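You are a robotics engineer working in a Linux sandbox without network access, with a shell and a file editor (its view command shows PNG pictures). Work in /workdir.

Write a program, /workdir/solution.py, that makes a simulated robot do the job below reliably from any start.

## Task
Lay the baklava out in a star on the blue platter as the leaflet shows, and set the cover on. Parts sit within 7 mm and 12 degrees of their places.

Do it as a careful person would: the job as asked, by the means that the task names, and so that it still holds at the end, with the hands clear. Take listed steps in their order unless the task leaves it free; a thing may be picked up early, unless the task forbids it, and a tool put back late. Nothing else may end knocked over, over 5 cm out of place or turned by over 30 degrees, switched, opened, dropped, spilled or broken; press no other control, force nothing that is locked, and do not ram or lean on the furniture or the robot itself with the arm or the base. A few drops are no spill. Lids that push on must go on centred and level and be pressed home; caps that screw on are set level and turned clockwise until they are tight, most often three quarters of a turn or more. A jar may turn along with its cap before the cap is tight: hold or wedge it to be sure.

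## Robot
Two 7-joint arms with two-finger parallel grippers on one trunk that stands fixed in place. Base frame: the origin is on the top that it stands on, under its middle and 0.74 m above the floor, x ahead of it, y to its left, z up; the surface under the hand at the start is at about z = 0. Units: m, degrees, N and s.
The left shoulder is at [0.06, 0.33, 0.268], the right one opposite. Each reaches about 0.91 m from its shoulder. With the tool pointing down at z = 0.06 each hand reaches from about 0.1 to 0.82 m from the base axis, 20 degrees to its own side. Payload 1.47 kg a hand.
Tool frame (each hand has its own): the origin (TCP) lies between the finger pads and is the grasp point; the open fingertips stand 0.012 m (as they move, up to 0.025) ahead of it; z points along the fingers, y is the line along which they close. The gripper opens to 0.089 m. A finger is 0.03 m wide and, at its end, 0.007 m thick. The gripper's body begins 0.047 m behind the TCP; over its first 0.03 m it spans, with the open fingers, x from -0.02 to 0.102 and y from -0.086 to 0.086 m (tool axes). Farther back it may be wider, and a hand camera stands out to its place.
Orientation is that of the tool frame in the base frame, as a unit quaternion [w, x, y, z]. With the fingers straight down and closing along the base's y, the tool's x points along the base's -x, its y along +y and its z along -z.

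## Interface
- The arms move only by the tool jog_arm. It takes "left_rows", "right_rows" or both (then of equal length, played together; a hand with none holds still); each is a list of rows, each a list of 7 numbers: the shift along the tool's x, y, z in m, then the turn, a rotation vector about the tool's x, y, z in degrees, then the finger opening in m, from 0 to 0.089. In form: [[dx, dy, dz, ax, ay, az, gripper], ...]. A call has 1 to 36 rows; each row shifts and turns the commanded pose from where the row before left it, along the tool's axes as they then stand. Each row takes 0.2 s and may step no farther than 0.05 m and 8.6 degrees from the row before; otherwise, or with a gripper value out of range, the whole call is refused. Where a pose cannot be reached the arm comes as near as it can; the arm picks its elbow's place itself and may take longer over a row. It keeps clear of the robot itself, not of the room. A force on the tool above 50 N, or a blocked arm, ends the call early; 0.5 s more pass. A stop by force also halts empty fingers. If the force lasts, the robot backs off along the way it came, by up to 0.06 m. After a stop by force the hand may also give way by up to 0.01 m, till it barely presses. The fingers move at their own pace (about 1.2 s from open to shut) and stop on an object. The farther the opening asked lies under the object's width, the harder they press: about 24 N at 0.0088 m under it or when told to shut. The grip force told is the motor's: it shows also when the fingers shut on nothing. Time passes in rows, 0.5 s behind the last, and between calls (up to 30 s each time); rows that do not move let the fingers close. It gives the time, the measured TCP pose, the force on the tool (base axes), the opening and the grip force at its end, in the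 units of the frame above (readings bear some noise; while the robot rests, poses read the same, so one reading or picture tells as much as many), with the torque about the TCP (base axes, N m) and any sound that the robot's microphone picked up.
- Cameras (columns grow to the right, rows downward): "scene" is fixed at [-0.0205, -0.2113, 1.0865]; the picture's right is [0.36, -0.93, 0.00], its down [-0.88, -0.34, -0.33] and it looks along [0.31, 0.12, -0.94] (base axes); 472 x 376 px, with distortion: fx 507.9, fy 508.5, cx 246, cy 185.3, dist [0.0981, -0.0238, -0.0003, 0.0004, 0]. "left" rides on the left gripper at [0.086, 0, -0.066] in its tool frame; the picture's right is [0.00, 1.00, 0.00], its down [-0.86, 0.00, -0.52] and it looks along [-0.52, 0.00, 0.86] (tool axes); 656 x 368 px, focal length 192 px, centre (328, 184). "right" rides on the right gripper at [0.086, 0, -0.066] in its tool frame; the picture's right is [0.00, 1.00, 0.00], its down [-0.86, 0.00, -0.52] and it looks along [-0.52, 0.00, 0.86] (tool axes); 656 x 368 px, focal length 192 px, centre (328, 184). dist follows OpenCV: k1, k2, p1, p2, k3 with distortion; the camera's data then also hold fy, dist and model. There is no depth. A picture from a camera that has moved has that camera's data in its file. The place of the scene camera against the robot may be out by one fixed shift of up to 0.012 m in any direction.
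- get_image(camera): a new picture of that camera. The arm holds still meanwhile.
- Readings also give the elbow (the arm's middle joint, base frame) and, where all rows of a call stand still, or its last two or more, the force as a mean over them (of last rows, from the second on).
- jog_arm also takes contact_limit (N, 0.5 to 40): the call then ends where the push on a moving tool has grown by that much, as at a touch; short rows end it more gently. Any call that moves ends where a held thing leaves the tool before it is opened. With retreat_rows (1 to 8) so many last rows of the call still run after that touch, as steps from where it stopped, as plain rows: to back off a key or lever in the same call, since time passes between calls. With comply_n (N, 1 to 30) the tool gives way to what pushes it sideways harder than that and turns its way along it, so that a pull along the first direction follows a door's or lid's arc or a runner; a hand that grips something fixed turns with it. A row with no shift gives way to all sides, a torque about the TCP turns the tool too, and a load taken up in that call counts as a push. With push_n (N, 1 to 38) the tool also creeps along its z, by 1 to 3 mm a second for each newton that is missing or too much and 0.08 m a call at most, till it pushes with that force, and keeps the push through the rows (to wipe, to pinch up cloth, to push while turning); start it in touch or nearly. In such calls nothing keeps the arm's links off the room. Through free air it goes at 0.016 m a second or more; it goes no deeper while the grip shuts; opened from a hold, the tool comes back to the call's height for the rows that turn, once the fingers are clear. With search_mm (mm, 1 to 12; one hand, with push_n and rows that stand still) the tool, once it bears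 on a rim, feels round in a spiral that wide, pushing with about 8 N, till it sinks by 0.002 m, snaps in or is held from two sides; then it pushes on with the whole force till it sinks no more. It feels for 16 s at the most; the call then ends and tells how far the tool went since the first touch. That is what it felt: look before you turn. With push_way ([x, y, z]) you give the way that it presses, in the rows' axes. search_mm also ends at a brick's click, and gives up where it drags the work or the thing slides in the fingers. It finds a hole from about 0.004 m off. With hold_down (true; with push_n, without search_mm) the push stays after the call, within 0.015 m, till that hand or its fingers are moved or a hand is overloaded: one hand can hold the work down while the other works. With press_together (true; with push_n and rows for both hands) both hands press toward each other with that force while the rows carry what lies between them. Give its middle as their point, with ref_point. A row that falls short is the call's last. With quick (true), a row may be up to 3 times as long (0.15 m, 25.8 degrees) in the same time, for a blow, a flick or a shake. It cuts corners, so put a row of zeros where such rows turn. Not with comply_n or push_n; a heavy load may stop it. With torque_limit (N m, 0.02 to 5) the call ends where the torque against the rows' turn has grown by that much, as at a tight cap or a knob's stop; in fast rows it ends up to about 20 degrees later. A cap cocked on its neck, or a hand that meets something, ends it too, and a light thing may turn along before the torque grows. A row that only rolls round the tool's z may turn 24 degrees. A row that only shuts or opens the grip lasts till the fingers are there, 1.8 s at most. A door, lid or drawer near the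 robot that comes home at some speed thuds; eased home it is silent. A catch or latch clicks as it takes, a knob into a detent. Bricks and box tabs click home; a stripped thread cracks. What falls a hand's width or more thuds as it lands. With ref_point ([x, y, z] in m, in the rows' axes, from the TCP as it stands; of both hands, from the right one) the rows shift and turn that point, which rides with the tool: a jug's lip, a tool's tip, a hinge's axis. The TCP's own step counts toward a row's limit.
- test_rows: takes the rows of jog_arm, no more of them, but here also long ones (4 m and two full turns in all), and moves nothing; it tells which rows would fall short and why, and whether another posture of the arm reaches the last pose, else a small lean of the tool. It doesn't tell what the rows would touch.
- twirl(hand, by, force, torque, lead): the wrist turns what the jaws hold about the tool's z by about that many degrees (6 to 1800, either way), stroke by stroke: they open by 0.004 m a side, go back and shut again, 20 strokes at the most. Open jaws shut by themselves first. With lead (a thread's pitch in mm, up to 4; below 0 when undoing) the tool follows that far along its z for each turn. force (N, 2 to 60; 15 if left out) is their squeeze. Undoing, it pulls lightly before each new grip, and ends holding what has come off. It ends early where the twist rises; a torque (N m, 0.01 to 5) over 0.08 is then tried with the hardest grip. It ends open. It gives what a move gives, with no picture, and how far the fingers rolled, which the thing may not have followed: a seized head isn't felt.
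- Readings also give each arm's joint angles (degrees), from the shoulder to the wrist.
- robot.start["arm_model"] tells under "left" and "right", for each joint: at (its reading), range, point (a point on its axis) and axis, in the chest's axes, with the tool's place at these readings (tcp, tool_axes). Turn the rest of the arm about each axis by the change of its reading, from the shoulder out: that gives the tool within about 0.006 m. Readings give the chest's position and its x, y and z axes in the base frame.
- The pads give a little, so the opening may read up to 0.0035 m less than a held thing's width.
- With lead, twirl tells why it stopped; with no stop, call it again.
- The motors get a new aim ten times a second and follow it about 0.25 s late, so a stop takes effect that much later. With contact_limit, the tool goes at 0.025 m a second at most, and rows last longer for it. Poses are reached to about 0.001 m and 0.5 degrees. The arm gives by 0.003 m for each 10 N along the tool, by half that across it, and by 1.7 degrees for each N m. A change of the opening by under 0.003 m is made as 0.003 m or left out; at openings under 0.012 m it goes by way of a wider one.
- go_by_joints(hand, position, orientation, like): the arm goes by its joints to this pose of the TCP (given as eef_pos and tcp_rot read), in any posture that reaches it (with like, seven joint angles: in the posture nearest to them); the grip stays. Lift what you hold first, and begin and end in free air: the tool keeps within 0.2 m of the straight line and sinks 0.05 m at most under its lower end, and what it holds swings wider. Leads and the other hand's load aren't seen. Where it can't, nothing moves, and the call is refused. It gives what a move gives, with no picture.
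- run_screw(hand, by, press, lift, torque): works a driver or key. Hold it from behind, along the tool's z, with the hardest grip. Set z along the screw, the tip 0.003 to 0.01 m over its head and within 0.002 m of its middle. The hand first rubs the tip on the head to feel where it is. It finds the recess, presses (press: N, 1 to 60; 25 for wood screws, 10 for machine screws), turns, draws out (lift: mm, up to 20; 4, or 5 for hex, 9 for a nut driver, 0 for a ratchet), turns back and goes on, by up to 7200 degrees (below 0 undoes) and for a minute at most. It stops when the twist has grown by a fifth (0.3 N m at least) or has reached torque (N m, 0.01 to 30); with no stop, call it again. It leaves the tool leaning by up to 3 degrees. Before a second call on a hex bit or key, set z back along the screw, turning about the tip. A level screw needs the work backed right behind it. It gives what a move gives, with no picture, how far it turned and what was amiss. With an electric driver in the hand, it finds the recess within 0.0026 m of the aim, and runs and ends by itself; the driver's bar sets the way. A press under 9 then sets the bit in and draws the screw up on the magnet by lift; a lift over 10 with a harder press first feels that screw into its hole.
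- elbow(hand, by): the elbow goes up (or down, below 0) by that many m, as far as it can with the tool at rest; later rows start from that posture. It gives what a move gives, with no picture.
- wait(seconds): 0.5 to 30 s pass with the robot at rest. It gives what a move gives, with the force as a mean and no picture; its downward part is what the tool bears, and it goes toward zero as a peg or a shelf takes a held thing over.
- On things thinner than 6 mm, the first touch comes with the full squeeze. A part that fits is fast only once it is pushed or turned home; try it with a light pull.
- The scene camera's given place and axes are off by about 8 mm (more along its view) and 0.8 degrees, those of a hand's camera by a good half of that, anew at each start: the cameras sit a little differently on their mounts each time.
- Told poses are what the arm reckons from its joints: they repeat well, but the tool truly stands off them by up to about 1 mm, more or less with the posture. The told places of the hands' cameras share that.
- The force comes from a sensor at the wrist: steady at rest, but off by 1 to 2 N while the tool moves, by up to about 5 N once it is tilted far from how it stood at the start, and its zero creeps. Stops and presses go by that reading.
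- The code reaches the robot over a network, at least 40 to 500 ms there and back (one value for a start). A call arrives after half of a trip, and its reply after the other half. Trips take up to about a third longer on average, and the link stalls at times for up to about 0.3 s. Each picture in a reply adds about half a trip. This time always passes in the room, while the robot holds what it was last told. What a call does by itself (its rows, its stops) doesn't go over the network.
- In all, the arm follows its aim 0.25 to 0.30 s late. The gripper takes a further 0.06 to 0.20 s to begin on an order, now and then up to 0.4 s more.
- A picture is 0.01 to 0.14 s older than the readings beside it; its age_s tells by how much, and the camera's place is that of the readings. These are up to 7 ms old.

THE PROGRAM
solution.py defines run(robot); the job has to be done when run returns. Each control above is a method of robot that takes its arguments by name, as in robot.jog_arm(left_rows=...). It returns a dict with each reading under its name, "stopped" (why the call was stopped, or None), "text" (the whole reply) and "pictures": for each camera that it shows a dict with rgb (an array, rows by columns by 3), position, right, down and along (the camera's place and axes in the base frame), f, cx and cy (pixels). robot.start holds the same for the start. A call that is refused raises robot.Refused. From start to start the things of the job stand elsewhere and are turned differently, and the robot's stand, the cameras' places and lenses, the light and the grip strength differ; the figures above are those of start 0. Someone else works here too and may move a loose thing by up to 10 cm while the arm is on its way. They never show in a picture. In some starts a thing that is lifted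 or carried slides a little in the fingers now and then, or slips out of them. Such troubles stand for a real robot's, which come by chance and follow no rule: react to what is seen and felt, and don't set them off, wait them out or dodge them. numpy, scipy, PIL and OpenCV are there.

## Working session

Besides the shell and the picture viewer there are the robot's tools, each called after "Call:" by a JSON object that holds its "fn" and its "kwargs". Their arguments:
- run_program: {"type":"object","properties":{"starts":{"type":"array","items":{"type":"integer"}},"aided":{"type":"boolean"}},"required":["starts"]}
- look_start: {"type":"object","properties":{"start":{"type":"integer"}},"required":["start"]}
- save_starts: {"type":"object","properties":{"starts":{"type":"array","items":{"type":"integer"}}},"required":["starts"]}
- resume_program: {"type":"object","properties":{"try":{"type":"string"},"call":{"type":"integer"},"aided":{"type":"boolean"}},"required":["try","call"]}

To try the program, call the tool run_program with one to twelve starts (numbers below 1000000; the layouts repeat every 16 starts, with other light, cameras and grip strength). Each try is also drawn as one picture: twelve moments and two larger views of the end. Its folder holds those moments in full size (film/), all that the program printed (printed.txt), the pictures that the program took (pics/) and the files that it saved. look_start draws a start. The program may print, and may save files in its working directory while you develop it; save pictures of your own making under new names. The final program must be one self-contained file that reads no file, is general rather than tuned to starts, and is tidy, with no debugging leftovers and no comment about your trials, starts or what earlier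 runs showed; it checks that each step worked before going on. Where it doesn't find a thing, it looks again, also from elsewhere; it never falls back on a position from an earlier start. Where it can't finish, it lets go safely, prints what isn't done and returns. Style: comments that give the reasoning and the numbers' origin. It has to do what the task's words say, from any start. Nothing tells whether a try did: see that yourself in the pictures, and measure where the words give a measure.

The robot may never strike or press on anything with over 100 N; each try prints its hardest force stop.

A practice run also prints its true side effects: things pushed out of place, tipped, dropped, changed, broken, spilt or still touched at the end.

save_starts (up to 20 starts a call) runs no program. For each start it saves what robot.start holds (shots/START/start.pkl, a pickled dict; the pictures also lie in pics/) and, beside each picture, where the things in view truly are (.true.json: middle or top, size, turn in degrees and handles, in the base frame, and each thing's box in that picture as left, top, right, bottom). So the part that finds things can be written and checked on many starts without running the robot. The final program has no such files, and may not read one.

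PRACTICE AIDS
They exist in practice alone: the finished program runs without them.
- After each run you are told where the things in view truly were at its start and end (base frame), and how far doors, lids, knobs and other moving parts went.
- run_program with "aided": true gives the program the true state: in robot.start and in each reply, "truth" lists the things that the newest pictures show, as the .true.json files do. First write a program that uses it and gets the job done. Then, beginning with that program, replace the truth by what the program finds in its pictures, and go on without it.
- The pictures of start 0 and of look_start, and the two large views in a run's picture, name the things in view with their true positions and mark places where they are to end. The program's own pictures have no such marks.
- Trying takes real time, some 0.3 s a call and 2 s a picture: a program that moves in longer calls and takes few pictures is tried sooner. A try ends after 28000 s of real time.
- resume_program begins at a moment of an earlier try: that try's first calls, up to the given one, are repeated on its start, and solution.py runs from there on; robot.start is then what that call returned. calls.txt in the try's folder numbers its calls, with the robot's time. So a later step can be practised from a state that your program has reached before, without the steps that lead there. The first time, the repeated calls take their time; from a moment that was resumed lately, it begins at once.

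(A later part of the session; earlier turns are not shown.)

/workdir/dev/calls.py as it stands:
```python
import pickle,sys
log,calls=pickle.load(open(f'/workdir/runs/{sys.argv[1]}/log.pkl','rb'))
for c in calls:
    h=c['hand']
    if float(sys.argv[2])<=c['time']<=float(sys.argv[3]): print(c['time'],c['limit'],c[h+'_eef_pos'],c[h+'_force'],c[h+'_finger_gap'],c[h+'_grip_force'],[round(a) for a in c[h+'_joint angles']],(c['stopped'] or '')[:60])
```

```bash
cd /workdir/dev; cat src/c_arm.py src/d_plan.py
```

```text
# ------------------------------------------------------------------------------------------------------ an arm

SIDE = {'left': 1, 'right': -1}
SHOULDER = {'left': np.array([0.06, 0.33, 0.268]), 'right': np.array([0.06, -0.33, 0.268])}  # each on a column
MAST = np.array([0.03, 0.0])  # the head's, between the columns
DOWN = np.diag([-1.0, 1.0, -1.0])
OPEN = 0.089
TIP = 0.0245  # how far the fingertips stand ahead of the TCP when they are as far apart as a piece is wide
WRIST = np.array([0, 0, -0.247])  # where the wrist's axes meet, in the tool's frame (from the arm model)


def pose_of(xy, z, yaw, lean=0.0):
    """A pose is x, y, z and the yaw, lean and roll from straight down; the yaw counts on as the wrist winds."""
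    return np.array([*xy, z, yaw, lean, 0], float)


def tool_at(pose):
    return Thing(pose[:3], turned('ZYX', pose[3:]) @ DOWN)


def shifted(pose, shift):
    return pose + np.r_[shift, 0, 0, 0]


def at_height(pose, z):
    return shifted(pose, (z - pose[2]) * UP)


class Arm:
    """Moves one hand to absolute poses. It keeps track of the commanded pose, from which rows count."""

    def __init__(self, robot, hand):
        self.robot, self.hand, self.reply = robot, hand, robot.start
        self.side, self.shoulder = SIDE[hand], SHOULDER[hand]
        self.pose, self.gap, self.mount = self.measured_pose, OPEN, np.zeros(6)

    def read(self, name):
        return self.reply[f'{self.hand}_{name}']

    @property
    def tool(self):
        w, x, y, z = self.read('tcp_rot')
        return Thing(self.read('eef_pos'), Rot.from_quat([x, y, z, w]).as_matrix())

    @property
    def holding(self):
        """The fingers are never told to shut fully, so any grip force over the noise (0.5 N) is a held thing's."""
        return self.read('grip_force') > 1

    def easy_yaw(self, xy):
        """The yaw at which the last joint is in the middle of its range, with the wrist over xy."""
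        return bearing(xy - self.shoulder[:2]) + self.side * 180

    def pose_for(self, tool, joint=0):
        """The tool's place as a pose, wound so that the last joint is nearest to that angle."""
        yaw, lean, roll = Rot.from_matrix(tool.axes @ DOWN).as_euler('ZYX', degrees=True)
        wound = self.easy_yaw(tool.world(WRIST)[:2]) + self.side * joint
        return np.r_[tool.origin, wound + wrap(yaw - wound), lean, roll]

    @property
    def measured_pose(self):
        return self.pose_for(self.tool, self.read('joint angles')[6])

    def arrive(self, goal):
        """Reckon the commanded pose after a move, and tell whether the hand got to the goal without a stop.

        Poses are reached to 1 mm and 0.5 degrees. A smaller miss is mostly play in the arm; a larger one means that
        the commanded pose is off the goal too, be it by a stop or by a slight error of direction on a long way.
        """
        miss = self.measured_pose - goal
        shift, turn = length(miss[:3]), length(miss[3:])
        self.pose = goal + miss * np.repeat([shift ** 2 / (shift ** 2 + 0.001 ** 2), turn > 1], 3)
        return not self.reply['stopped'] and shift < 0.008 and turn < 3

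    def rows(self, poses, step, turn):
        rows, last = [], tool_at(self.pose)
        for start, goal in zip([self.pose, *poses], poses):
            count = int(np.ceil(max(1, length((goal - start)[:3]) / step, length((goal - start)[3:]) / turn)))
            for tool in map(tool_at, np.linspace(start, goal, count + 1)[1:]):
                twist = Rot.from_matrix(last.axes.T @ tool.axes).as_rotvec(degrees=True)
                rows.append(np.r_[last.local(tool.origin), twist, self.gap].tolist())
                last = tool
        return rows

    def move(self, *poses, step=0.035, turn=6.0, gap=None, **limits):
        """Go through the poses by step and turn a row; tells whether the hand got there without a stop."""
        self.gap = self.gap if gap is None else gap
        rows = self.rows(poses, step, turn)
        for first in range(0, len(rows), 36):
            self.reply = self.robot.jog_arm(**{f'{self.hand}_rows': rows[first:first + 36]}, **limits)
            if self.reply['stopped']:
                break
        return self.arrive(poses[-1])

    def grip(self, gap):
        self.move(self.pose, self.pose, gap=gap)

    def straighten(self):
        """With the hand where it is, bring the elbow upright over the line from shoulder to wrist."""
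        angles = self.read('joint angles')
        like = [-self.side * float(bearing(self.pose[:2] - self.shoulder[:2])), 0, 0, angles[3], 0, *angles[5:]]
        orientation = np.roll(Rot.from_matrix(tool_at(self.pose).axes).as_quat(), 1)
        with suppress(self.robot.Refused):  # nothing has moved then, and the posture may still do
            self.reply = self.robot.go_by_joints(hand=self.hand, position=self.pose[:3].tolist(),
                                                 orientation=orientation.tolist(), like=like)
            self.arrive(self.pose)

    def in_the_clear(self, xy):
        """The nearest place where the hand can swing its camera all round, clear of columns, mast and leaflet."""
        xy = np.array([np.clip(xy[0], 0.21, 0.41), xy[1]])
        for hand, shoulder in SHOULDER.items():
            away = xy - shoulder[:2]
            xy = xy + away * max(0, (0.25 if hand == self.hand else 0.21) / length(away) - 1)
        return xy

    def route(self, start, goal):
        def cleared(pose):
            return np.r_[self.in_the_clear(pose[:2]), pose[2:]]

        if length(start[:2] - goal[:2]) < 0.02 and abs(start[3] - goal[3]) < 20:
            return [goal]
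        poses = [start, *map(cleared, np.linspace(cleared(start), cleared(goal), 5)), goal]
        return [after for before, after in zip(poses, poses[1:]) if not np.allclose(before, after)]

    def reaches(self, poses):
        try:
            return 'every row is in reach' in self.robot.test_rows(**{f'{self.hand}_rows': self.rows(poses, 1, 60)})
        except self.robot.Refused:
            return False

    def look(self):
        picture = self.robot.get_image(camera=self.hand)['pictures'][self.hand]
        return View(picture, self.mount, self.tool, self.read('finger_gap'))

# ---------------------------------------------------------------------------------------- the plan of the table

class Upset(Exception):
    """Something is not as planned: free the hand, look the table over and go on."""


class Stuck(Exception):
    """There is no way to go on."""


def footprint(piece):
    corners = piece.world(CORNERS)[:, :2]
    return corners[ConvexHull(corners).vertices]


def top_of(piece):
    return piece.world(CORNERS)[:, 2].max()


def sits_at(piece, place, shift=0.005, turn=8):
    """Of the task's 7 mm and 12 degrees, the rest is left for the error of measuring."""
    return (piece.kind == place.kind and length(piece.origin - place.origin) < shift
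            and abs(wrap(piece.yaw - place.yaw, 180)) < turn and piece.tilt < turn)


# A finger's end as (along it, outward from its pad, back from its tip): the plate and a thicker boss behind it.
FINGER = np.array([(x, y, 0) for x in np.linspace(-0.015, 0.015, 9) for y in (0.003, 0.007)]
                  + [(x, 0.0135, 0.007) for x in np.linspace(-0.0085, 0.0085, 5)])


class Table:
    """Where the things were last seen, and the twelve places of the star."""

    def __init__(self):
        self.platter = self.tray = None
        self.pieces, self.places = [], []

    def dishes(self):
        return [(dish.flat(shape.outline), shape)
                for dish, shape in ((self.tray, TRAY), (self.platter, PLATTER)) if dish]

    def floor(self, xy):
        return max([0] + [shape.floor for polygon, shape in self.dishes() if outside(xy, polygon) < 0])

    def height(self, points, without):
        """How high things reach at each point, leaving out one piece."""
        z = np.zeros(points.shape[:-1])
        for polygon, shape in self.dishes():
            distance = outside(points, polygon)
            z = np.select([distance < -shape.wall, distance < 0], [shape.floor, shape.rim], z)
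        for piece in self.pieces:
            if piece is not without and length(points[..., :2] - piece.xy).min() < 0.04:
                z = np.maximum(z, top_of(piece) * (outside(points, footprint(piece)) < 0))
        return z

    def headroom(self):
        """The least height for what travels; a held piece may slide down by 0.02 m and still touch nothing."""
        return max([PLATTER.floor + HEIGHT, *map(top_of, self.pieces)]) + 0.025

    def on_platter(self, piece):
        return outside(footprint(piece), self.platter.flat(PLATTER.outline)).min() < 0

    def odd(self, piece):
        """Whether the piece does anything else than stand flat on a floor."""
        return piece.tilt > 5 or piece.origin[2] > self.floor(piece.xy) + HEIGHT / 2 + 0.005

    def set_platter(self, platter):
        """Its six sides are alike: count from the corner to the right at first, and later from the same corner."""
        old = self.platter
        yaw = old.yaw if old else -90
        self.platter = standing(platter.xy, 0, yaw + wrap(platter.yaw - yaw, 60))
        if old:
            for thing in self.places + [piece for piece in self.pieces if length(piece.xy - old.xy) < 0.11]:
                thing.put(self.platter.attach(old.relative(thing)))
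        else:
            self.places = [
                self.platter.attach(standing(radius * unit(angle), PLATTER.floor + HEIGHT / 2, angle + turn, kind))
                for kind, radius, first, turn in LEAFLET for angle in range(first, 360, 120)]

    def add_survey(self, views):
        """Enter the pieces found under a survey. Gives the places of doubtful ones, which need a look from above."""
        middle = views[0].tool.xy
        found = find_pieces(views, self.floor)
        # Height and tilt come from comparing all three pictures, and they share only the middle of the survey.
        sure = [piece for piece in found if length(piece.xy - middle) < (0.08 if self.odd(piece) else 0.21)]
        self.pieces = sure + [piece for piece in self.pieces if length(piece.xy - middle) > 0.08
                              and not any(overlap(piece, other) for other in sure)]
        return [piece.xy for piece in found if self.odd(piece) and piece not in sure]

    def follow(self, view, target=None, held=()):
        """Correct the plan near the hand from one picture; the target piece has to be in it."""
        if length(view.tool.xy - self.platter.xy) < 0.13:
            platter = fit_platter(self.platter, [view], [*self.pieces, *held])
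            if not platter or length(platter.xy - self.platter.xy) > 0.008:
                raise Upset('the platter is not where it was')
            self.set_platter(platter)
        for piece in self.pieces:
            others = neighbours(piece, [*self.pieces, *held])
            near = length(piece.xy - view.tool.xy) < 0.085 and not self.odd(piece)
            if piece is target or near and len(outline(piece, view, others)[0]) >= 40:
                seen, score = fit_piece(piece, [view], others, search=6 if piece is target else 4)
                # One moved along a side still meets half of its lines; a neighbour may just be in the hand's shadow.
                if score > (THERE if self.odd(piece) else PLAINLY):
                    # A fit may lock on the garnish's border, 4 mm off: such a jump of a neighbour waits for a survey.
                    if piece is target or length(seen.xy - piece.xy) < 0.003:
                        piece.put(seen)
                elif piece is target or score < 0.33:
                    raise Upset(f'a {piece.kind or "lying"} piece is not where it was')

    def follow_star(self, views):
        """Likewise through the cover, whose bars hide the platter's rim: the star is fitted as one thing."""
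        def lines(platter, view):
            pieces = [platter.attach(self.platter.relative(piece)) for piece in self.pieces]
            return np.hstack([outline(piece, view, neighbours(piece, pieces)) for piece in pieces])

        platter, score = fit(self.platter, views, lines, SLIDE * BROAD, 5)
        if score < THERE:
            raise Upset('the star is not where it was')
        self.set_platter(platter)

    def star_intact(self, views):
        """Whether, seen through the glass, each piece is still within the task's measure of its place."""
        with suppress(Upset):
            self.follow_star(views)
        fits = [fit_piece(piece, views, self.pieces) for piece in self.pieces]
        return all(any(score > 0.33 and sits_at(piece, place, 0.006, 10) for piece, score in fits)
                   for place in self.places)

    def open_places(self):
        return [place for place in self.places if not any(sits_at(piece, place) for piece in self.pieces)]

    def spare_places(self, piece):
        """The roomiest places to put the piece aside: on the tray, or anywhere on a dish if it has to be tipped."""
        lying = piece.tilt > TOPPLED
        grid = np.array(list(itertools.product(np.linspace(-1, 1, 9), repeat=2)))
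        spots = self.tray.flat(grid * ([0.06, 0.075] if lying else [0.085, 0.1]))
        if lying:
            spots = np.vstack([spots, self.platter.flat(0.035 * grid)])
        # The hand needs 0.16 m to the column, and more to tip a piece: that is done sideways, where nothing is tall.
        room = np.min([outside(spots, footprint(other)) for other in self.pieces if other is not piece]
                      + [spots[:, 0] - 0.21 if lying else length(spots - SHOULDER['left'][:2]) - 0.16], 0)
        turns = np.array([90, 70, 110]) - bearing(piece.axes[:, 2]) if lying else (0, 60, 120)
        places = []
        for _ in range(3):
            xy = spots[room.argmax()]
            room[length(spots - xy) < 0.04] = -1
            place = Thing([*xy, self.floor(xy) + (WIDTH if lying else HEIGHT) / 2], piece.axes if lying else np.eye(3))
            places += [place.moved([0, 0, 0, 0, 0, turn]) for turn in turns]
        return places

    def finger_room(self, grip, place, without):
        """How far each finger (+y, -y) could stand off a piece at that place before it meets something."""
        offs = np.arange(-0.006, 0.0145, 0.0005)
        ends = (FINGER + [0, grip.width / 2, -TIP]) + offs[:, None, None] * [0, 1, 0]
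        points = place.attach(grip.tool).world(np.array([ends * [1, 1, -1], ends * [1, -1, -1]]))
        free = (points[..., 2] > self.height(points, without)).all(2)
        return offs[0] + 0.0005 * (np.cumprod(free, 1).sum(1) - 1)

    def options(self):
        """Sets of moves (piece, places that it may go to), the most wanted set first."""
        vacant = self.open_places()
        due = [place for place in vacant if self.places.index(place) // 3 == self.places.index(vacant[0]) // 3]
        loose = [piece for piece in self.pieces if not any(sits_at(piece, place) for place in self.places)]
        strays = [piece for piece in loose if self.on_platter(piece)]
        wanted = [piece for piece in loose if piece.kind == due[0].kind or self.odd(piece)]
        # Strays go first, before the star closes round them. A piece that can't go straight to its place is put
        # aside, to be gripped afresh; where it can't be gripped at all, its neighbours make way.
        for group in (strays, wanted):
            yield [(piece, due) for piece in group if piece.kind == due[0].kind]
            yield [(piece, self.spare_places(piece)) for piece in group]
            yield [(other, self.spare_places(other)) for other in self.pieces if other not in group
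                   and any(outside(around(footprint(piece), 5)[0], footprint(other)).min() < 0.013 for piece in group)]


# ----------------------------------------------------------------------------------------------- choosing a move

# tool is the tool's place in the piece's frame; sink is how far the fingertips go down past the piece's top.
Grip = namedtuple('Grip', 'tool width sink cost')
Move = namedtuple('Move', 'cost arm piece grip place half_turn')

# The hand's outermost points in the tool's frame: camera, finger links and body.
HAND = np.array([(x, side * y, z) for side in (1, -1) for x, y, z in (
    (0.102, 0.015, -0.055), (0.102, 0, -0.085), (0.02, 0.068, -0.06), (-0.02, 0.068, -0.06),
    (-0.057, 0.02, -0.1), (-0.035, 0.05, -0.08), (0.035, 0.05, -0.08))])
IMPOSSIBLE = 10


def tightness(margin, ample):
    """A cost that grows from 0 at an ample margin to 1 at none, and rules the move out below that."""
    return IMPOSSIBLE if margin < 0 else max(0, 1 - margin / ample) ** 2


def strain(arm, tool):
    """How near the tool's place is to the arm's limits and to the tall things."""
    wrist, hand = tool.world(WRIST), tool.world(HAND)
    stretch = length(wrist - arm.shoulder)
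    wound = abs(wrap(tool.yaw + 180 - arm.easy_yaw(wrist[:2])))
    posts = min(length(hand[:, :2] - post[:2]).min() for post in (MAST, *SHOULDER.values()))
    # The leaflet's stand is behind the dishes, from 0.465 m out, and leans back by 0.53 m a metre of height.
    back = (0.465 + 0.53 * hand[:, 2] - hand[:, 0]).min()
    return (tightness(stretch - 0.195, 0.04) + tightness(0.715 - stretch, 0.04)  # elbow folded, elbow straight
            + tightness(160 - wound, 30) + tightness(posts - 0.075, 0.015)
            + min(tightness(back, 0.03), 1 + 100 * abs(back)) + tightness(hand[:, 2].min() - 0.038, 0.03))


def grips(piece):
    """The ways to take the piece by two opposite faces. A deep grip in the middle holds best; a shallow one or one
    off the middle fits narrower gaps, and a lean in the pads' plane gives reach."""
    if piece.tilt > TOPPLED:
        up, faces, top, width = piece.axes[2], NORMALS[4:], WIDTH / 2, HEIGHT + GARNISH
    else:
        up, faces, top, width = UP, NORMALS[:4], HEIGHT / 2, WIDTH + COATING * (piece.kind == 'chocolate')
    for lean in (0, 10, -10, 20, -20, 30):
        leaning, corner = turned('y', -lean), 0.015 * abs(np.sin(np.radians(lean)))
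        sinks = ((0.02, 0), (0.014, 0.5), (0.006 + corner / 2, 1.5))  # each with its cost
        for face, (sink, cost), off in itertools.product(faces, sinks, (0, 0.006, -0.006)):
            side = np.cross(up, face)
            axes = np.column_stack([side, face, -up]) @ leaning
            tool = Thing(up * (top - sink + corner) + off * side - TIP * axes[:, 2], axes)
            yield Grip(tool, width, sink, cost + abs(lean) / 60 + 0.3 * (off != 0))


def goal_of(move):
    """A piece fits its place either way round."""
    return move.place.moved([0, 0, 0, 0, 0, 180 * move.half_turn])


class Planner:
    """Finds the easiest move that has room for the fingers and is in an arm's reach."""

    def __init__(self, table):
        self.table, self.failed = table, []

    def effort(self, arm, tool):
        """A place of the tool at which something went wrong counts as harder, so that another way gets its turn."""
        again = sum(arm is other and length(tool.origin - bad.origin) < 0.01 and abs(tool.axes - bad.axes).max() < 0.15
                    for other, bad in self.failed)
        return strain(arm, tool) + 0.7 * again

    def cramp_at_pick(self, piece, grip):
        return tightness(self.table.finger_room(grip, piece, piece).min() - 0.0045, 0.006)

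    def cramp_at_place(self, piece, grip, goal):
        """The piece goes down where there is most room and then sideways, so only the sum of both sides counts."""
        room = self.table.finger_room(grip, goal, piece)
        return tightness(room.sum() - 0.0055, 0.004) + tightness(room.min() + 0.0055, 0.0065)

    def clear(self, place, piece, z):
        """Whether nothing but the piece itself reaches above z within the footprint of the place."""
        rim = around(footprint(place), 9, 0)[0] - place.xy
        return self.table.height(place.xy + np.vstack([rim * 0.95, rim * 0.5]), piece).max() < z

    def best(self, arms, options, held=None):
        """The best of the options, or None. The first arm is preferred; held is the grip on a piece already held."""
        moves = []
        for piece, places in options:
            if not held and not self.clear(piece, piece, top_of(piece) + 0.004):
                continue
            ends = [Move(0, None, piece, None, place, half_turn) for place in places for half_turn in (0, 1)
                    if self.clear(place, piece, self.table.floor(place.xy) + 0.001)]
            goals = [goal_of(end) for end in ends]
            for arm, grip in itertools.product(arms, [held] if held else grips(piece)):
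                start = piece.attach(grip.tool)
                cost = 0 if held else grip.cost + self.effort(arm, start) + 2 * (arm is not arms[0])
                for end, goal in zip(ends, goals if cost < IMPOSSIBLE else []):
                    tool = goal.attach(grip.tool)
                    way = length(tool.xy - start.xy) / 5 + abs(wrap(tool.yaw - start.yaw)) / 1000
                    moves.append(end._replace(cost=cost + way + self.effort(arm, tool), arm=arm, grip=grip))
        best, least = None, IMPOSSIBLE
        for move in sorted(moves, key=lambda one: one.cost):  # room is slow to work out, so only as far as needed
            if move.cost >= least:
                break
            cost = move.cost + (0 if held else self.cramp_at_pick(move.piece, move.grip))
            if cost < least:
                cost += self.cramp_at_place(move.piece, move.grip, goal_of(move))
            if cost < least:
                best, least = move, cost
        return best
```

```bash
cd /workdir/dev; cat src/e_job.py
```

```text
# ----------------------------------------------------------------------------------------------------- the job

BESIDE = np.array([0, 0.33])  # where to look first: tray and cover are expected a dish's width from the platter
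PATIENCE = 24  # steps without progress before giving up; making good a mishap takes two to five


class Job:
    def __init__(self, robot):
        self.left, self.right = Arm(robot, 'left'), Arm(robot, 'right')
        self.arm = None  # the one at work; the other waits at its side of the table
        self.table = Table()
        self.planner = Planner(self.table)
        self.current = None  # the move under way
        self.cover_home = None  # where the cover was first seen
        self.up_to_date = self.cover_moved = self.done = False

    # Moving and looking.

    def go(self, goal, **how):
        """Move through free air. The last row stands still, so that a picture taken next shows the hand at rest."""
        arm = self.arm
        loaded = arm.holding and 'gap' not in how
        for _ in range(3):
            arrived = arm.move(*arm.route(arm.pose, goal), goal, **how)
            if loaded and not arm.holding:
                raise Upset('the load slipped out of the fingers')
            if arrived:
                return
            if 'left the tool' not in str(arm.reply['stopped']):  # that stop also comes where the load only slides
                break
        raise Upset('the hand was held up on its way')

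    def rise(self, z):
        if self.arm.pose[2] < z - 0.002:
            self.go(at_height(self.arm.pose, z), step=0.02)

    def mind_the_elbow(self):
        """The elbow drifts aside as the hand turns to and fro, and then the arm can't fold to reach what is near."""
        arm = self.arm
        if abs(arm.read('joint angles')[2]) > 30:
            self.rise(0.17)  # a move by joints may sink by 0.05 m
            self.go(np.r_[arm.in_the_clear(arm.pose[:2]), arm.pose[2:]])
            arm.straighten()

    def park(self):
        self.rise(0.2)
        self.go(pose_of([0.36, self.arm.side * 0.56], 0.24, self.arm.side * 110))  # out of the other arm's way

    def use(self, arm):
        if not self.arm:
            for self.arm in (self.left, self.right):  # both hands start close over the leaflet's top (0.265 m)
                x, y, z, yaw = self.arm.pose[:4]
                self.arm.move(pose_of([min(x, 0.38), y], max(z, 0.27), yaw))
        if arm is not self.arm:
            self.park()
            self.arm = arm

    def survey(self, xy, z):
        """Three pictures from as near over xy as the hand can turn round, with the camera on three sides."""
        arm = self.arm
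        away = arm.in_the_clear(xy) - arm.shoulder[:2]
        xy = arm.shoulder[:2] + away * min(1, 0.64 / length(away))  # its reach with the tool straight down
        yaws = arm.easy_yaw(xy) + np.array([-105, 0, 105])
        self.rise(0.15)
        views = []
        for yaw in yaws if arm.pose[3] < yaws[1] else yaws[::-1]:
            self.go(pose_of(xy, z, yaw), gap=OPEN, turn=8)
            views.append(arm.look())
            self.mind_the_elbow()
        return views

    def seek(self, name, find, xy, z):
        """Survey at xy, and then round about it, till the thing is found; one seen off to a side is seen again."""
        for shift in ((0, 0), (0, 0.15), (0, -0.15), (0.1, 0.05), (-0.1, -0.05), (0, 0.3), (0, -0.3)):
            views = self.survey(xy + np.array(shift), z)
            thing = find(views)
            if thing and length(self.arm.in_the_clear(thing.xy) - views[0].tool.xy) > 0.05:
                views = self.survey(thing.xy, z)
                thing = find(views)
            if thing:
                return thing, views
        raise Stuck(f'the {name} was not found')

    def look_at_platter(self):
        """Find the platter and what is on it; this also calibrates the working hand's camera."""
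        table = self.table
        platter, views = self.seek('platter', find_platter, table.platter.xy if table.platter else (0.31, -0.1), 0.19)
        table.pieces = [piece for piece in table.pieces if not table.on_platter(piece)]
        table.set_platter(platter)
        return table.add_survey(views)

    def look_for_missing(self, spots):
        """Survey the spots in turn while pieces are missing; a doubtful sighting is looked at first."""
        table, seen = self.table, []
        while spots and len(table.pieces) < PIECES and len(seen) < 10:
            xy = spots.pop(0)
            if all(length(xy - other) > 0.04 for other in seen):
                seen.append(xy)
                spots = table.add_survey(self.survey(xy, 0.17)) + spots

    def take_stock(self):
        table = self.table
        hand = [self.arm.pose[:2]] if self.arm else []
        self.use(self.left)  # the tray is to the left of the platter
        table.pieces = []
        doubtful = self.look_at_platter()
        table.tray, views = self.seek('tray', find_tray, table.tray.xy if table.tray else table.platter.xy + BESIDE,
                                      0.21)
        doubtful += table.add_survey(views)
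        self.look_for_missing([xy for xy in doubtful if all(length(xy - piece.xy) > 0.01 for piece in table.pieces)])
        if not any(top_of(piece) > 1.8 * HEIGHT + TRAY.floor for piece in table.pieces):  # else one may lie under it
            between = (table.platter.xy + table.tray.xy) / 2
            self.look_for_missing([*hand, between, *table.tray.flat(0.7 * TRAY.outline),
                                   *table.platter.flat(0.7 * PLATTER.outline[::2])])
        self.up_to_date = True

    # Handling a piece.

    def close_on(self, width):
        """Shut in the gripper's least steps till it bears, so that not even a piece caught askew is crushed.

        The first mm under the piece's width only seats the pads, and each further one presses with 2.7 N at most:
        2.6 mm give about 4 N, which holds its 0.5 N well and is under the 7 N that dent.
        """
        arm, last = self.arm, width - 0.0026
        for gap in np.linspace(arm.gap, last, max(1, int((arm.gap - last) / 0.0031)) + 1)[1:]:
            arm.grip(gap)
            if arm.holding or gap == last:
                arm.grip(gap)  # the squeeze takes a moment to settle
                if arm.read('grip_force') > 2.5:
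                    break
        if not arm.holding or arm.read('finger_gap') > width + 0.005:
            self.release(arm.gap + 0.008)
            raise Upset('the fingers did not close on the sides of the piece')

    def release(self, gap):
        """Open, and draw the fingers out slowly between the neighbours."""
        arm = self.arm
        arm.grip(min(gap, OPEN))
        self.go(shifted(arm.pose, -0.025 * arm.tool.axes[:, 2]), step=0.008)

    def grasp(self, piece, grip):
        arm, table = self.arm, self.table
        up = UP if piece.tilt > TOPPLED else piece.axes[:, 2]

        def tips_at(height):
            """The pose with the fingertips that high above the piece's top."""
            return shifted(arm.pose_for(piece.attach(grip.tool)), (height + grip.sink) * up)

        z = max(table.headroom() + TIP + 0.008, tips_at(0.016)[2])
        self.rise(z)
        self.go(at_height(tips_at(0.016), z), gap=grip.width + 0.012)
        self.go(tips_at(0.016), step=0.015)
        table.follow(arm.look(), piece)
        room = table.finger_room(grip, piece, piece).min()
        if room < 0.0025:
            raise Upset('there is no room for a finger beside the piece')
        self.go(tips_at(0.005), gap=grip.width + (0.012 if room > 0.0085 else room))
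        # A stop takes 0.3 s, so the tips pass the height of the tops at 5 mm a second: a touch stays gentle.
        if not (arm.move(tips_at(-0.003), step=0.001, contact_limit=2.5)
                and arm.move(tips_at(-grip.sink), step=0.003, contact_limit=3)):
            raise Upset('a finger met something on its way down')
        self.close_on(grip.width)

    def pick(self, move):
        self.grasp(move.piece, move.grip)
        self.table.pieces.remove(move.piece)
        lift = self.table.headroom() - move.piece.world(CORNERS)[:, 2].min()
        self.go(shifted(self.arm.pose, max(lift, 0.02) * UP), step=0.012)

    def place(self, move):
        arm, table, piece, grip = self.arm, self.table, move.piece, move.grip
        self.go(at_height(arm.pose_for(goal_of(move).attach(grip.tool)), arm.pose[2]), step=0.03)
        held = arm.tool.carried(grip.tool)
        table.follow(arm.look(), held=[held, held.moved([0, 0, -0.008, 0, 0, 0])])  # it may have slid down
        tool = goal_of(move).attach(grip.tool)
        goal = arm.pose_for(tool)
        # The star's gaps are 14 mm and a finger's boss is 13.5 mm thick: go down with 3.5 mm to spare on the tighter
        # side, and then come back only so far that the finger has 2 mm to open without pushing the neighbour.
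        room = table.finger_room(grip, goal_of(move), piece)
        aside, rest = (tool.axes[:, 1] * np.clip((room[0] - room[1]) / 2, -most, most)
                       for most in (max(0.0035 - room.min(), 0), np.clip(0.002 - room.min(), 0, 0.002)))
        self.go(at_height(shifted(goal, aside), min(arm.pose[2], goal[2] + HEIGHT + 0.012)))
        touched = not arm.move(shifted(goal, aside + 0.005 * UP), step=0.003, contact_limit=2.5)
        if arm.pose[2] > goal[2] + 0.01 or not arm.holding:
            raise Upset('the piece did not get down to its place')
        self.go(at_height(shifted(goal, rest), arm.pose[2] + 0.003 * touched))
        arm.move(shifted(goal, rest - 0.004 * UP), step=0.0015, contact_limit=2)
        piece.put(goal_of(move))
        table.pieces.append(piece)
        self.release(max(grip.width, arm.read('finger_gap')) + 0.0028)
        self.rise(0.1)
        table.follow(arm.look(), piece)

    def tip_upright(self, piece):
        """Tip a piece that lies on its side back on its bottom."""
        arm = self.arm
        views = []
        for face in (1, -1):  # only the garnish tells top from bottom, so look at both
            yaw = bearing(-face * piece.axes[:, 2]) - arm.easy_yaw(piece.xy)
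            self.go(pose_of(piece.xy, 0.085, arm.easy_yaw(piece.xy) + np.clip(wrap(yaw), -140, 140)), gap=OPEN)
            views.append(arm.look())
        face = max((1, -1), key=lambda face: garnish(piece, views, self.table.pieces, face)[1])
        grip = min(grips(piece), key=lambda grip: IMPOSSIBLE * grip.cost + strain(arm, piece.attach(grip.tool)))
        self.grasp(piece, grip)
        # The hand rolls it by 46 degrees round its bottom's lower edge; from 36 degrees on it sinks down by itself.
        bottom = -face * piece.axes[:, 2]
        edge = Thing(piece.origin + bottom * HEIGHT / 2 - UP * WIDTH / 2, np.eye(3))
        tool = edge.relative(piece.attach(grip.tool))
        arc = [arm.pose_for(edge.moved([0, 0, 0.0015, *angle * np.cross(UP, bottom)]).attach(tool))
               for angle in np.linspace(0, 46, 13)]
        tipped = arm.reaches(arc) and arm.move(*arc, contact_limit=6)  # the force's zero shifts by 5 N with the tilt
        self.release(grip.width + 0.003)
        self.go(at_height(arc[0], 0.12))
        if not tipped:
            raise Upset('the lying piece could not be tipped')

    def ways_of(self, move):
        """The poses of a move, for a test of reach."""
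        arm = move.arm
        start, goal = (arm.pose_for(place.attach(move.grip.tool)) for place in (move.piece, goal_of(move)))
        over_start, over_goal = at_height(start, 0.095), at_height(goal, 0.095)
        return [*arm.route(arm.pose, over_start), start, over_start, *arm.route(over_start, over_goal), goal]

    def move_a_piece(self):
        table, planner = self.table, self.planner
        arms = sorted((self.left, self.right), key=lambda arm: arm is not self.arm)
        move = next(filter(None, (planner.best(arms, options) for options in table.options())), None)
        if not move:
            raise Upset(f'no {table.open_places()[0].kind} piece can be found and moved')
        if move.arm is not self.arm:
            self.use(move.arm)
            self.look_for_missing(self.look_at_platter())
            return
        planner.failed += [(move.arm, place.attach(move.grip.tool)) for place in (move.piece, goal_of(move))]
        if self.arm.reaches(self.ways_of(move)):
            self.current, self.up_to_date = move, not table.odd(move.piece)  # what it lay on may shift or show
            self.pick(move)
            self.place(move)
            self.current = None
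            if move.piece.tilt > TOPPLED:
                self.tip_upright(move.piece)
            del planner.failed[-2:]
            self.mind_the_elbow()

    def free_the_hand(self):
        """After an upset, put a piece that is still held back on the tray."""
        move, self.current = self.current, None
        if move:
            self.arm.grip(self.arm.gap)  # feel again, at rest
        if move and self.arm.holding:
            self.rise(self.table.headroom() + TIP + HEIGHT)
            aside = self.planner.best([self.arm], [(move.piece, self.table.spare_places(move.piece))], move.grip)
            if aside:
                self.place(aside)
        self.let_go()

    def let_go(self):
        """Lower whatever is held till it rests, open and rise."""
        arm = self.arm
        if arm and arm.holding:
            arm.move(at_height(arm.pose, TIP + 0.002), step=0.002, contact_limit=2.5)
            self.release(arm.read('finger_gap') + 0.005)

    # The cover.

    def knob_grip(self, cover, goal):
        """The easiest place of the tool on the round knob, in the cover's frame."""
        def cost(tool):
            at_cover, at_goal = cover.attach(tool), goal.attach(tool)
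            outward = abs(wrap(at_goal.yaw - 90)) / 500  # from the left, the camera keeps off leaflet and column
            return self.planner.effort(self.arm, at_cover) + strain(self.arm, at_goal) + outward + (180 - tool.tilt) / 60

        tools = []
        for yaw, lean in itertools.product(range(0, 360, 15), (0, 10, -10, 20, -20)):
            axes = tool_at(pose_of([0, 0], 0, yaw, lean)).axes
            tips = KNOB_TOP - 0.022 + 0.015 * abs(np.sin(np.radians(lean)))  # 7 mm above the glass
            tools.append(Thing(tips * UP - TIP * axes[:, 2], axes))
        return min(tools, key=cost)

    def see_cover(self, expected):
        view = self.arm.look()
        cover, score = fit_cover(expected, [view], (2, 1))
        if score < THERE:
            raise Upset('the cover is not where it was')
        return cover, view

    def lift_cover(self, cover, grip):
        arm = self.arm
        self.go(shifted(arm.pose_for(cover.attach(grip)), 0.055 * UP), gap=0.06)
        cover, _ = self.see_cover(cover)
        pose = arm.pose_for(cover.attach(grip))
        self.go(shifted(pose, 0.028 * UP))
        if not arm.move(pose, step=0.004, contact_limit=4):
            raise Upset('a finger met the cover on its way down')
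        arm.grip(KNOB_WIDTH - 0.01)  # the full squeeze: the cover weighs 3 N
        if not arm.holding or abs(arm.read('finger_gap') - KNOB_WIDTH) > 0.003:
            self.release(0.06)
            raise Upset('the fingers did not close on the knob')
        self.go(shifted(pose, 0.052 * UP), step=0.01)

    def lower_cover(self, grip, goal):
        """Set the held cover down at the goal, and let go only if it gets there: the platter's rim is 11 mm high."""
        arm = self.arm
        pose = arm.pose_for(goal.attach(grip))
        over = at_height(pose, arm.pose[2])
        # It is 0.25 m wide: it passes between column and leaflet at 0.33 m out, or farther if both its ends are.
        lane = max(min(arm.pose[0], over[0]), 0.33)
        for corner in (arm.pose, over):
            self.go(np.r_[min(corner[0], lane), corner[1:]], step=0.02, turn=4)
        self.go(over, step=0.02)
        if goal.origin[2] > 0:  # it has 4 mm of play in the rim, so measure it against the star in one picture
            held, view = self.see_cover(arm.tool.carried(grip))
            place = self.table.platter.relative(goal)
            self.table.follow_star([view])
            pose = arm.pose_for(self.table.platter.attach(place).attach(held.relative(view.tool)))
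            self.go(at_height(pose, arm.pose[2]))
        arm.move(shifted(pose, -0.004 * UP), step=0.0015, contact_limit=3)
        if arm.pose[2] > pose[2] + 0.005 and arm.holding:
            raise Upset('the cover did not get down to its place')
        self.release(0.06)

    def carry_cover(self, cover, goal):
        """Take the cover to the goal by the least turn; if that fails, take it home."""
        def aligned(place):
            return place.moved([0, 0, 0, 0, 0, 60 * round((cover.yaw - place.yaw) / 60)])

        grip = self.knob_grip(cover, aligned(goal))
        self.planner.failed.append((self.arm, cover.attach(grip)))
        self.cover_moved = True
        try:
            self.lift_cover(cover, grip)
            self.lower_cover(grip, aligned(goal))
        finally:
            if self.arm.holding:
                self.rise(0.14)
                self.lower_cover(grip, aligned(self.cover_home))

    def cover_up(self):
        table = self.table
        self.use(self.right)  # the cover is to the right of the platter
        self.look_at_platter()
        if table.open_places():
            raise Upset('the star is not as on the leaflet')
        cover, _ = self.seek('cover', find_cover, self.cover_home.xy if self.cover_home else table.platter.xy - BESIDE,
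                             0.22)
        self.cover_home = self.cover_home or standing(cover.xy, 0, cover.yaw)
        self.carry_cover(cover, table.platter.moved([0, 0, PLATTER.floor, 0, 0, 0]))

    def check_cover(self):
        """See where the cover has got to. If it doesn't sit right, or the star is harmed, it has to come off."""
        table = self.table
        self.let_go()
        cover, views = self.seek('cover', find_cover, self.arm.pose[:2], 0.22)
        if length(cover.xy - table.platter.xy) > 0.22:
            self.cover_moved = False
        # With one side on the rim, its middle would be 5.5 mm higher and it would tilt by 3 degrees.
        elif cover.origin[2] < PLATTER.floor + 0.004 and cover.tilt < 1.7 and table.star_intact(views):
            self.done = True
        else:
            self.carry_cover(cover, self.cover_home)

    # The whole.

    def step(self):
        if self.cover_moved:
            self.check_cover()
        elif not self.up_to_date:
            self.free_the_hand()
            self.take_stock()
        elif self.table.open_places():
            self.move_a_piece()
        else:
            self.cover_up()

    def finish(self):
        try:
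            self.let_go()
            self.rise(0.27)
        except Upset as upset:
            print(f'The hand may not be clear: {upset}.')


def run(robot):
    job = Job(robot)
    reason, fewest, patience = 'too many attempts failed', PIECES, PATIENCE
    while patience and not job.done:
        try:
            job.step()
        except (Upset, robot.Refused) as upset:
            print(f'Looking again: {upset}.')
            job.up_to_date = False
        except Stuck as stuck:
            reason = stuck
            break
        patience -= 1
        if job.table.places and len(job.table.open_places()) < fewest:
            fewest, patience = len(job.table.open_places()), PATIENCE
    job.finish()
    if job.done:
        print('The star is laid out and the cover is on.')
    else:
        lacking = [place.kind for place in job.table.open_places()] if job.table.places else ['all pieces']
        print(f'Not done, as {reason}. Not in place: {", ".join(lacking + ["the cover"])}.')
```

```bash
cd /workdir/dev; cat zlog.py; tail -5 ../solution.py; ls /workdir; ls /workdir/runs | tail -30; cat ed.py
```

```text
import pickle, sys, time as _time
np.set_printoptions(precision=4, suppress=True, linewidth=170)
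NOTES=[]
def note(*a): NOTES.append(f"{SPY.last['time']:.0f} "+' '.join(map(str,a)))
_print=print
def print(*a): note('PRINT',*a); _print(round(SPY.last['time']),*a)
class Spy:
    def __init__(s,r):
        s.r=r; s.start=r.start; s.Refused=r.Refused; s.log=[]; s.calls=[]; s.last=r.start; s.tag='x'; s.truth=None
    def test_rows(s,**k):
        r=s.r.test_rows(**k)
        if 'every row is in reach' not in r: note('  test:',r['text'][:250])
        return r
    def jog_arm(s,**k):
        r=s.last=s.r.jog_arm(**k); s.calls.append({a:v for a,v in r.items() if a not in ('text','pictures','truth')}); s.calls[-1]['limit']=k.get('contact_limit')
        h='left' if 'left_rows' in k else 'right'; s.calls[-1]['hand']=h
        extra={a:v for a,v in r.items() if not a.startswith(('left_','right_','chest')) and a not in('text','truth','pictures','time','stopped') and 'allow' not in a and 'so far' not in a}
        if extra: note('  ',sys._getframe(2).f_code.co_name,r[h+'_eef_pos'],r[h+'_force'],str(extra)[:170])
        return r
    def get_image(s,camera):
        r=s.r.get_image(camera=camera); s.truth=r.get('truth')
        s.log.append(dict(tag=s.tag if s.tag!='x' else sys._getframe(2).f_code.co_name,hand=camera,mount=sys._getframe(1).f_locals['self'].mount.copy(),cam={k:v for k,v in r['pictures'][camera].items() if k!='rgb'},truth=r.get('truth'),last={k:v for k,v in s.last.items() if k not in('pictures','truth','text','arm_model')}))
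        return r
def find(T,name): return [np.r_[t['centre'][:2],t['yaw'],t['foot_top_z'][0],t['tilt']] for t in T if name in t['name']]
def show(t): return f"{(t.kind or '-')[:4]}{t.origin.round(4)} {t.yaw:.1f}/{t.tilt:.1f}"
def _wrap(cls,name,before=None,after=None):
    f=getattr(cls,name)
    def g(self,*a,**k):
        if before: note(name,before(self,*a,**k))
        r=f(self,*a,**k)
        if after: note(name,'->',after(self,r,*a,**k))
        return r
    setattr(cls,name,g)
def _errs(t): return [(round(float(length(p.xy-q.xy))*1e3,1),round(float(wrap(p.yaw-q.yaw,180)))) for q in t.places for p in t.pieces if length(p.xy-q.xy)<0.015]
_wrap(Job,'pick',lambda j,m:f"#{len(SPY.log)} {m.arm.hand} {show(m.piece)} cost {m.cost:.2f} sink {m.grip.sink:.3f} {m.arm.pose_for(m.piece.attach(m.grip.tool))[3:].round()} to {m.arm.pose_for(goal_of(m).attach(m.grip.tool)).round(3)}",lambda j,r,m:(j.arm.read('finger_gap'),j.arm.read('grip_force')))
_wrap(Job,'place',None,lambda j,r,m:(((m.piece.xy-m.place.xy)*1e3).round(1),round(float(wrap(m.piece.yaw-m.place.yaw,180)),1)))
_wrap(Table,'add_survey',None,lambda t,r,v:f"#{len(SPY.log)-3} at {v[0].tool.origin} {len(t.pieces)} odd {[show(p) for p in t.pieces if t.odd(p)]} doubtful {r} {_errs(t)}")
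_wrap(Job,'seek',None,lambda j,r,*a:f"{a[0]} {show(r[0])} {(j.arm.mount*[1e3,1e3,1e3,1,1,1]).round(1)}")
_wrap(Job,'see_cover',None,lambda j,r,e:f"{show(e)} {show(r[0])}")
_wrap(Table,'follow_star',lambda t,v:show(t.platter),lambda t,r,v:show(t.platter))
_run=run
def run(robot):
    global SPY
    SPY=Spy(robot)
    try: _run(SPY)
    finally:
        _print('pics',len(SPY.log),'calls',len(SPY.calls),'cpu',round(_time.process_time()))
        pickle.dump((SPY.log,SPY.calls),open('log.pkl','wb')); open('notes.txt','w').write('\n'.join(NOTES)+'\n')
def _gbj(s,**k):
    a=s.last[k['hand']+'_joint angles']; t=s.last['time']
    try: r=s.last=s.r.go_by_joints(**k)
    except s.Refused as e: note('  joints refused',e); raise
    note('  joints',np.round(a),np.round(r[k['hand']+'_joint angles']),round(r['time']-t,1),r['stopped']); return r
Spy.go_by_joints=_gbj
import os
STOP_AFTER=None
_mp=Job.move_a_piece
def _mp2(self):
    global STOP_AFTER
    if STOP_AFTER is not None:
        t=self.table
        if len(t.pieces)==12 and not any(t.odd(p) or t.on_platter(p) and not any(sits_at(p,q) for q in t.places) for p in t.pieces): raise Stuck('tidy')
        STOP_AFTER-=1
        if STOP_AFTER<0: raise Stuck('enough')
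    _mp(self)
Job.move_a_piece=_mp2
        STOP_AFTER-=1
        if STOP_AFTER<0: raise Stuck('enough')
    _mp(self)
Job.move_a_piece=_mp2
STOP_AFTER=2
__pycache__
dev
pics
runs
shots
solution.py
start0
tmp
013_start17
013_start18
013_start6
013_start7
013_start9
014_start15
014_start16
014_start17
014_start6
014_start9
015_start0
015_start12
015_start5
016_start12
017_start12
018_start12
019_start5
020_start5
021_start12
022_start5
023_start1
023_start2
023_start3
023_start4
024_start10
024_start11
024_start6
024_start7
024_start8
024_start9
def sub(f,a,b):
    s=open(f).read(); assert s.count(a)==1,(f,a,s.count(a)); open(f,'w').write(s.replace(a,b))
def between(f,a,b,new):
    s=open(f).read(); i=s.index(a); j=s.index(b,i); open(f,'w').write(s[:i]+new+s[j:])
A,B,C,D,J=['/workdir/dev/src/'+n+'.py' for n in('a_head','b_vision','c_arm','d_plan','e_job')]
```

Call:
{"fn": "resume_program", "kwargs": {"try": "024_start10", "call": 347, "aided": true}}

```text
start 10: the program ran to its end; ended at 947 s after 93 calls; force stops 0; side effects: none; picture: runs/025_start10/film.png
truly, at the start (base frame, m): six-sided platter middle [0.291, -0.194, 0.009], turned -67.0 degrees; pistachio baklava middle [0.177, 0.243, 0.017], turned -60.0 degrees; pistachio baklava middle [0.176, 0.164, 0.017], turned -60.0 degrees; pistachio baklava middle [0.175, 0.085, 0.017], turned -60.0 degrees; pistachio baklava middle [0.245, 0.242, 0.017], turned -60.0 degrees; pistachio baklava middle [0.244, 0.163, 0.017], turned -60.0 degrees; pistachio baklava middle [0.243, 0.084, 0.017], turned -60.0 degrees; walnut baklava middle [0.313, 0.242, 0.017], turned -60.0 degrees; chocolate baklava middle [0.381, 0.241, 0.017], turned -60.0 degrees; walnut baklava middle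 [0.312, 0.163, 0.017], turned -60.0 degrees; chocolate baklava middle [0.38, 0.162, 0.017], turned -60.0 degrees; walnut baklava middle [0.311, 0.084, 0.017], turned -60.0 degrees; chocolate baklava middle [0.379, 0.083, 0.017], turned -60.0 degrees; platter cover middle [0.264, -0.549, 0.042], turned 152.0 degrees; leaflet middle [0.592, -0.171, 0.133], turned -86.0 degrees; baklava tray middle [0.278, 0.163, 0.006], turned -90.0 degrees
truly, at the end (base frame, m): six-sided platter middle [0.291, -0.194, 0.009], turned -67.0 degrees; pistachio baklava middle [0.339, -0.176, 0.02], turned 23.0 degrees; pistachio baklava middle [0.252, -0.164, 0.02], turned -37.0 degrees; pistachio baklava middle [0.334, -0.223, 0.02], turned -37.0 degrees; pistachio baklava middle [0.287, -0.242, 0.02], turned -97.0 degrees; pistachio baklava middle [0.248, -0.213, 0.02], turned 23.0 degrees; pistachio baklava middle [0.298, -0.145, 0.02], turned -97.0 degrees; walnut baklava middle [0.325, -0.273, 0.02], turned 23.0 degrees; chocolate baklava middle [0.345, 0.108, 0.017], turned -49.0 degrees; walnut baklava middle [0.208, -0.183, 0.02], turned -97.0 degrees; chocolate baklava middle [0.259, -0.114, 0.02], turned 23.0 degrees; walnut baklava middle [0.342, -0.125, 0.02], turned -37.0 degrees; chocolate baklava middle [0.24, -0.261, 0.02], turned -37.0 degrees; platter cover middle [0.264, -0.549, 0.042], turned 152.0 degrees; bag of almonds middle [0.593, -0.626, 0.095], turned -102.0 degrees; leaflet middle [0.592, -0.171, 0.133], turned -86.0 degrees
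946 Not done, as tidy. Not in place: chocolate, the cover.
pics 24 calls 63 cpu 23
```

```bash
cd /workdir/runs/025_start10; cat notes.txt | cut -c1-260; cd /workdir/dev; python calls.py 025_start10 860 900 2>/dev/null| cut -c1-200 | tail -40
```

```text
754 seek -> platter -[ 0.2923 -0.1925  0.    ] 52.9/0.0 [ 1.3  2.6  0.3  0.2 -0.5 -0.1]
754 add_survey -> #3 at [ 0.2922 -0.1925  0.1891] 11 odd [] doubtful [] [(3.7, 0), (0.1, 0), (2.2, 0), (2.8, 0), (0.8, 0), (1.4, 0), (2.4, -1), (1.4, 0), (0.5, 0), (1.6, 0), (0.9, 0)]
772   joints [  3. -39.  32. 149.  21.  67. -19.] [ 40. -33.  -0. 150.   0.  63.   0.] 2.0 None
777 seek -> tray -[0.2785 0.1649 0.    ] 89.6/0.0 [ 1.3  2.6  0.3  0.2 -0.5 -0.1]
777 add_survey -> #6 at [0.2916 0.138  0.2097] 12 odd ['-[0.3494 0.1017 0.0214] 119.5/90.0'] doubtful [array([ 0.2981, -0.1404])] [(3.7, 0), (0.1, 0), (2.2, 0), (2.8, 0), (0.8, 0), (1.4, 0), (2.4, -1), (1.4, 0), (0.5, 0), (1.6, 0), (0.9, 0)]
777 pick #9 left -[0.3494 0.1017 0.0214] 119.5/90.0 cost 0.05 sink 0.020 [120.   0.   0.] to [  0.353   0.134   0.043 160.      0.      0.   ]
809 pick -> (0.0259, 4.5)
821    place [0.3533, 0.1342, 0.044] [-0.5, 0.5, 0.7] {'stopped in row 5 (left hand)': "the force on the tool changed by as much as was asked; the commanded pose now lies on the row's line, as far along as the tool got"}
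826 place -> (array([ 0.2, -0.7]), 0.5)
890   joints [ 36.  25.  36.  96. -16.  64.  10.] [64. 21.  2. 95. -0. 63.  0.] 2.0 None
894 seek -> platter -[ 0.2923 -0.1927  0.    ] 53.2/0.0 [ 1.   2.5  0.4  0.2 -0.4 -0.3]
894 add_survey -> #15 at [ 0.2932 -0.1925  0.1897] 10 odd [] doubtful [array([ 0.3277, -0.2732])] [(3.7, 0), (0.1, 0), (2.2, 0), (2.7, 0), (0.8, 0), (1.4, 0), (1.4, 0), (0.6, 0), (1.7, 0), (0.8, 0)]
917   joints [-12. -53.  40. 152.  32.  76.  74.] [ 32. -40.   5. 154.   3.  66. 102.] 2.1 None
917 seek -> tray -[0.2792 0.1648 0.    ] 89.8/0.0 [ 1.   2.5  0.4  0.2 -0.4 -0.3]
917 add_survey -> #18 at [0.2784 0.1653 0.2107] 11 odd [] doubtful [] [(3.7, 0), (0.1, 0), (2.2, 0), (2.7, 0), (0.8, 0), (1.4, 0), (1.4, 0), (0.6, 0), (1.7, 0), (0.8, 0)]
935   joints [ 41.  42.  38.  74. -26.  72.  14.] [66. 37.  0. 75. -0. 68.  0.] 2.0 None
940 add_survey -> #21 at [ 0.3201 -0.2546  0.1701] 12 odd [] doubtful [] [(3.4, 0), (0.4, 0), (2.0, 0), (2.3, 0), (1.1, 0), (1.0, 0), (2.3, 0), (1.8, -1), (0.8, 0), (1.7, 0), (1.2, 0)]
946 PRINT Not done, as tidy. Not in place: chocolate, the cover.
861.0 None [0.3539, 0.1339, 0.0433] [-0.4, 0.8, 0.8] 0.0266 0.1 [22, 0, 12, 153, 0, 27, 14] 
862.6 None [0.354, 0.1339, 0.0433] [-0.2, 1.0, 1.2] 0.0259 4.8 [22, 0, 12, 153, 0, 27, 14] 
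864.0 None [0.354, 0.1339, 0.0433] [-0.3, 1.0, 1.2] 0.0259 5.2 [22, 0, 12, 153, 0, 27, 14] 
868.2 6 [0.3434, 0.103, 0.0414] [-1.3, 0.9, 1.5] 0.0259 4.0 [42, 23, 17, 127, -43, 72, 69] 
869.6 None [0.3431, 0.1029, 0.0412] [-0.9, 0.8, 1.7] 0.0296 0.2 [42, 23, 17, 127, -43, 72, 69] 
871.7 None [0.3376, 0.0862, 0.0587] [-1.0, 0.9, 1.4] 0.0296 0.1 [43, 22, 18, 125, -40, 75, 68] 
874.6 None [0.3543, 0.1335, 0.1196] [-0.4, 0.8, 0.6] 0.0296 0.0 [28, -12, 6, 150, 2, 43, 13] 
876.3 None [0.354, 0.1339, 0.1502] [-0.8, 1.0, 0.5] 0.0296 0.0 [28, -16, 6, 147, 2, 49, 13] 
879.9 None [0.2932, -0.1925, 0.1897] [-1.0, 0.5, 0.8] 0.0888 0.0 [49, 22, 20, 95, -8, 64, 110] 
885.2 None [0.2924, -0.1928, 0.1898] [-0.6, 0.6, 0.8] 0.0888 0.0 [36, 25, 36, 96, -16, 64, 10] 
887.6 None [0.2925, -0.1928, 0.1897] [-0.5, 0.3, 0.6] 0.0888 0.0 [36, 25, 36, 96, -16, 64, 10] 
894.1 None [0.292, -0.1926, 0.1897] [-0.7, 0.6, 0.5] 0.0888 0.0 [50, 22, 18, 95, -8, 64, -100] 
```

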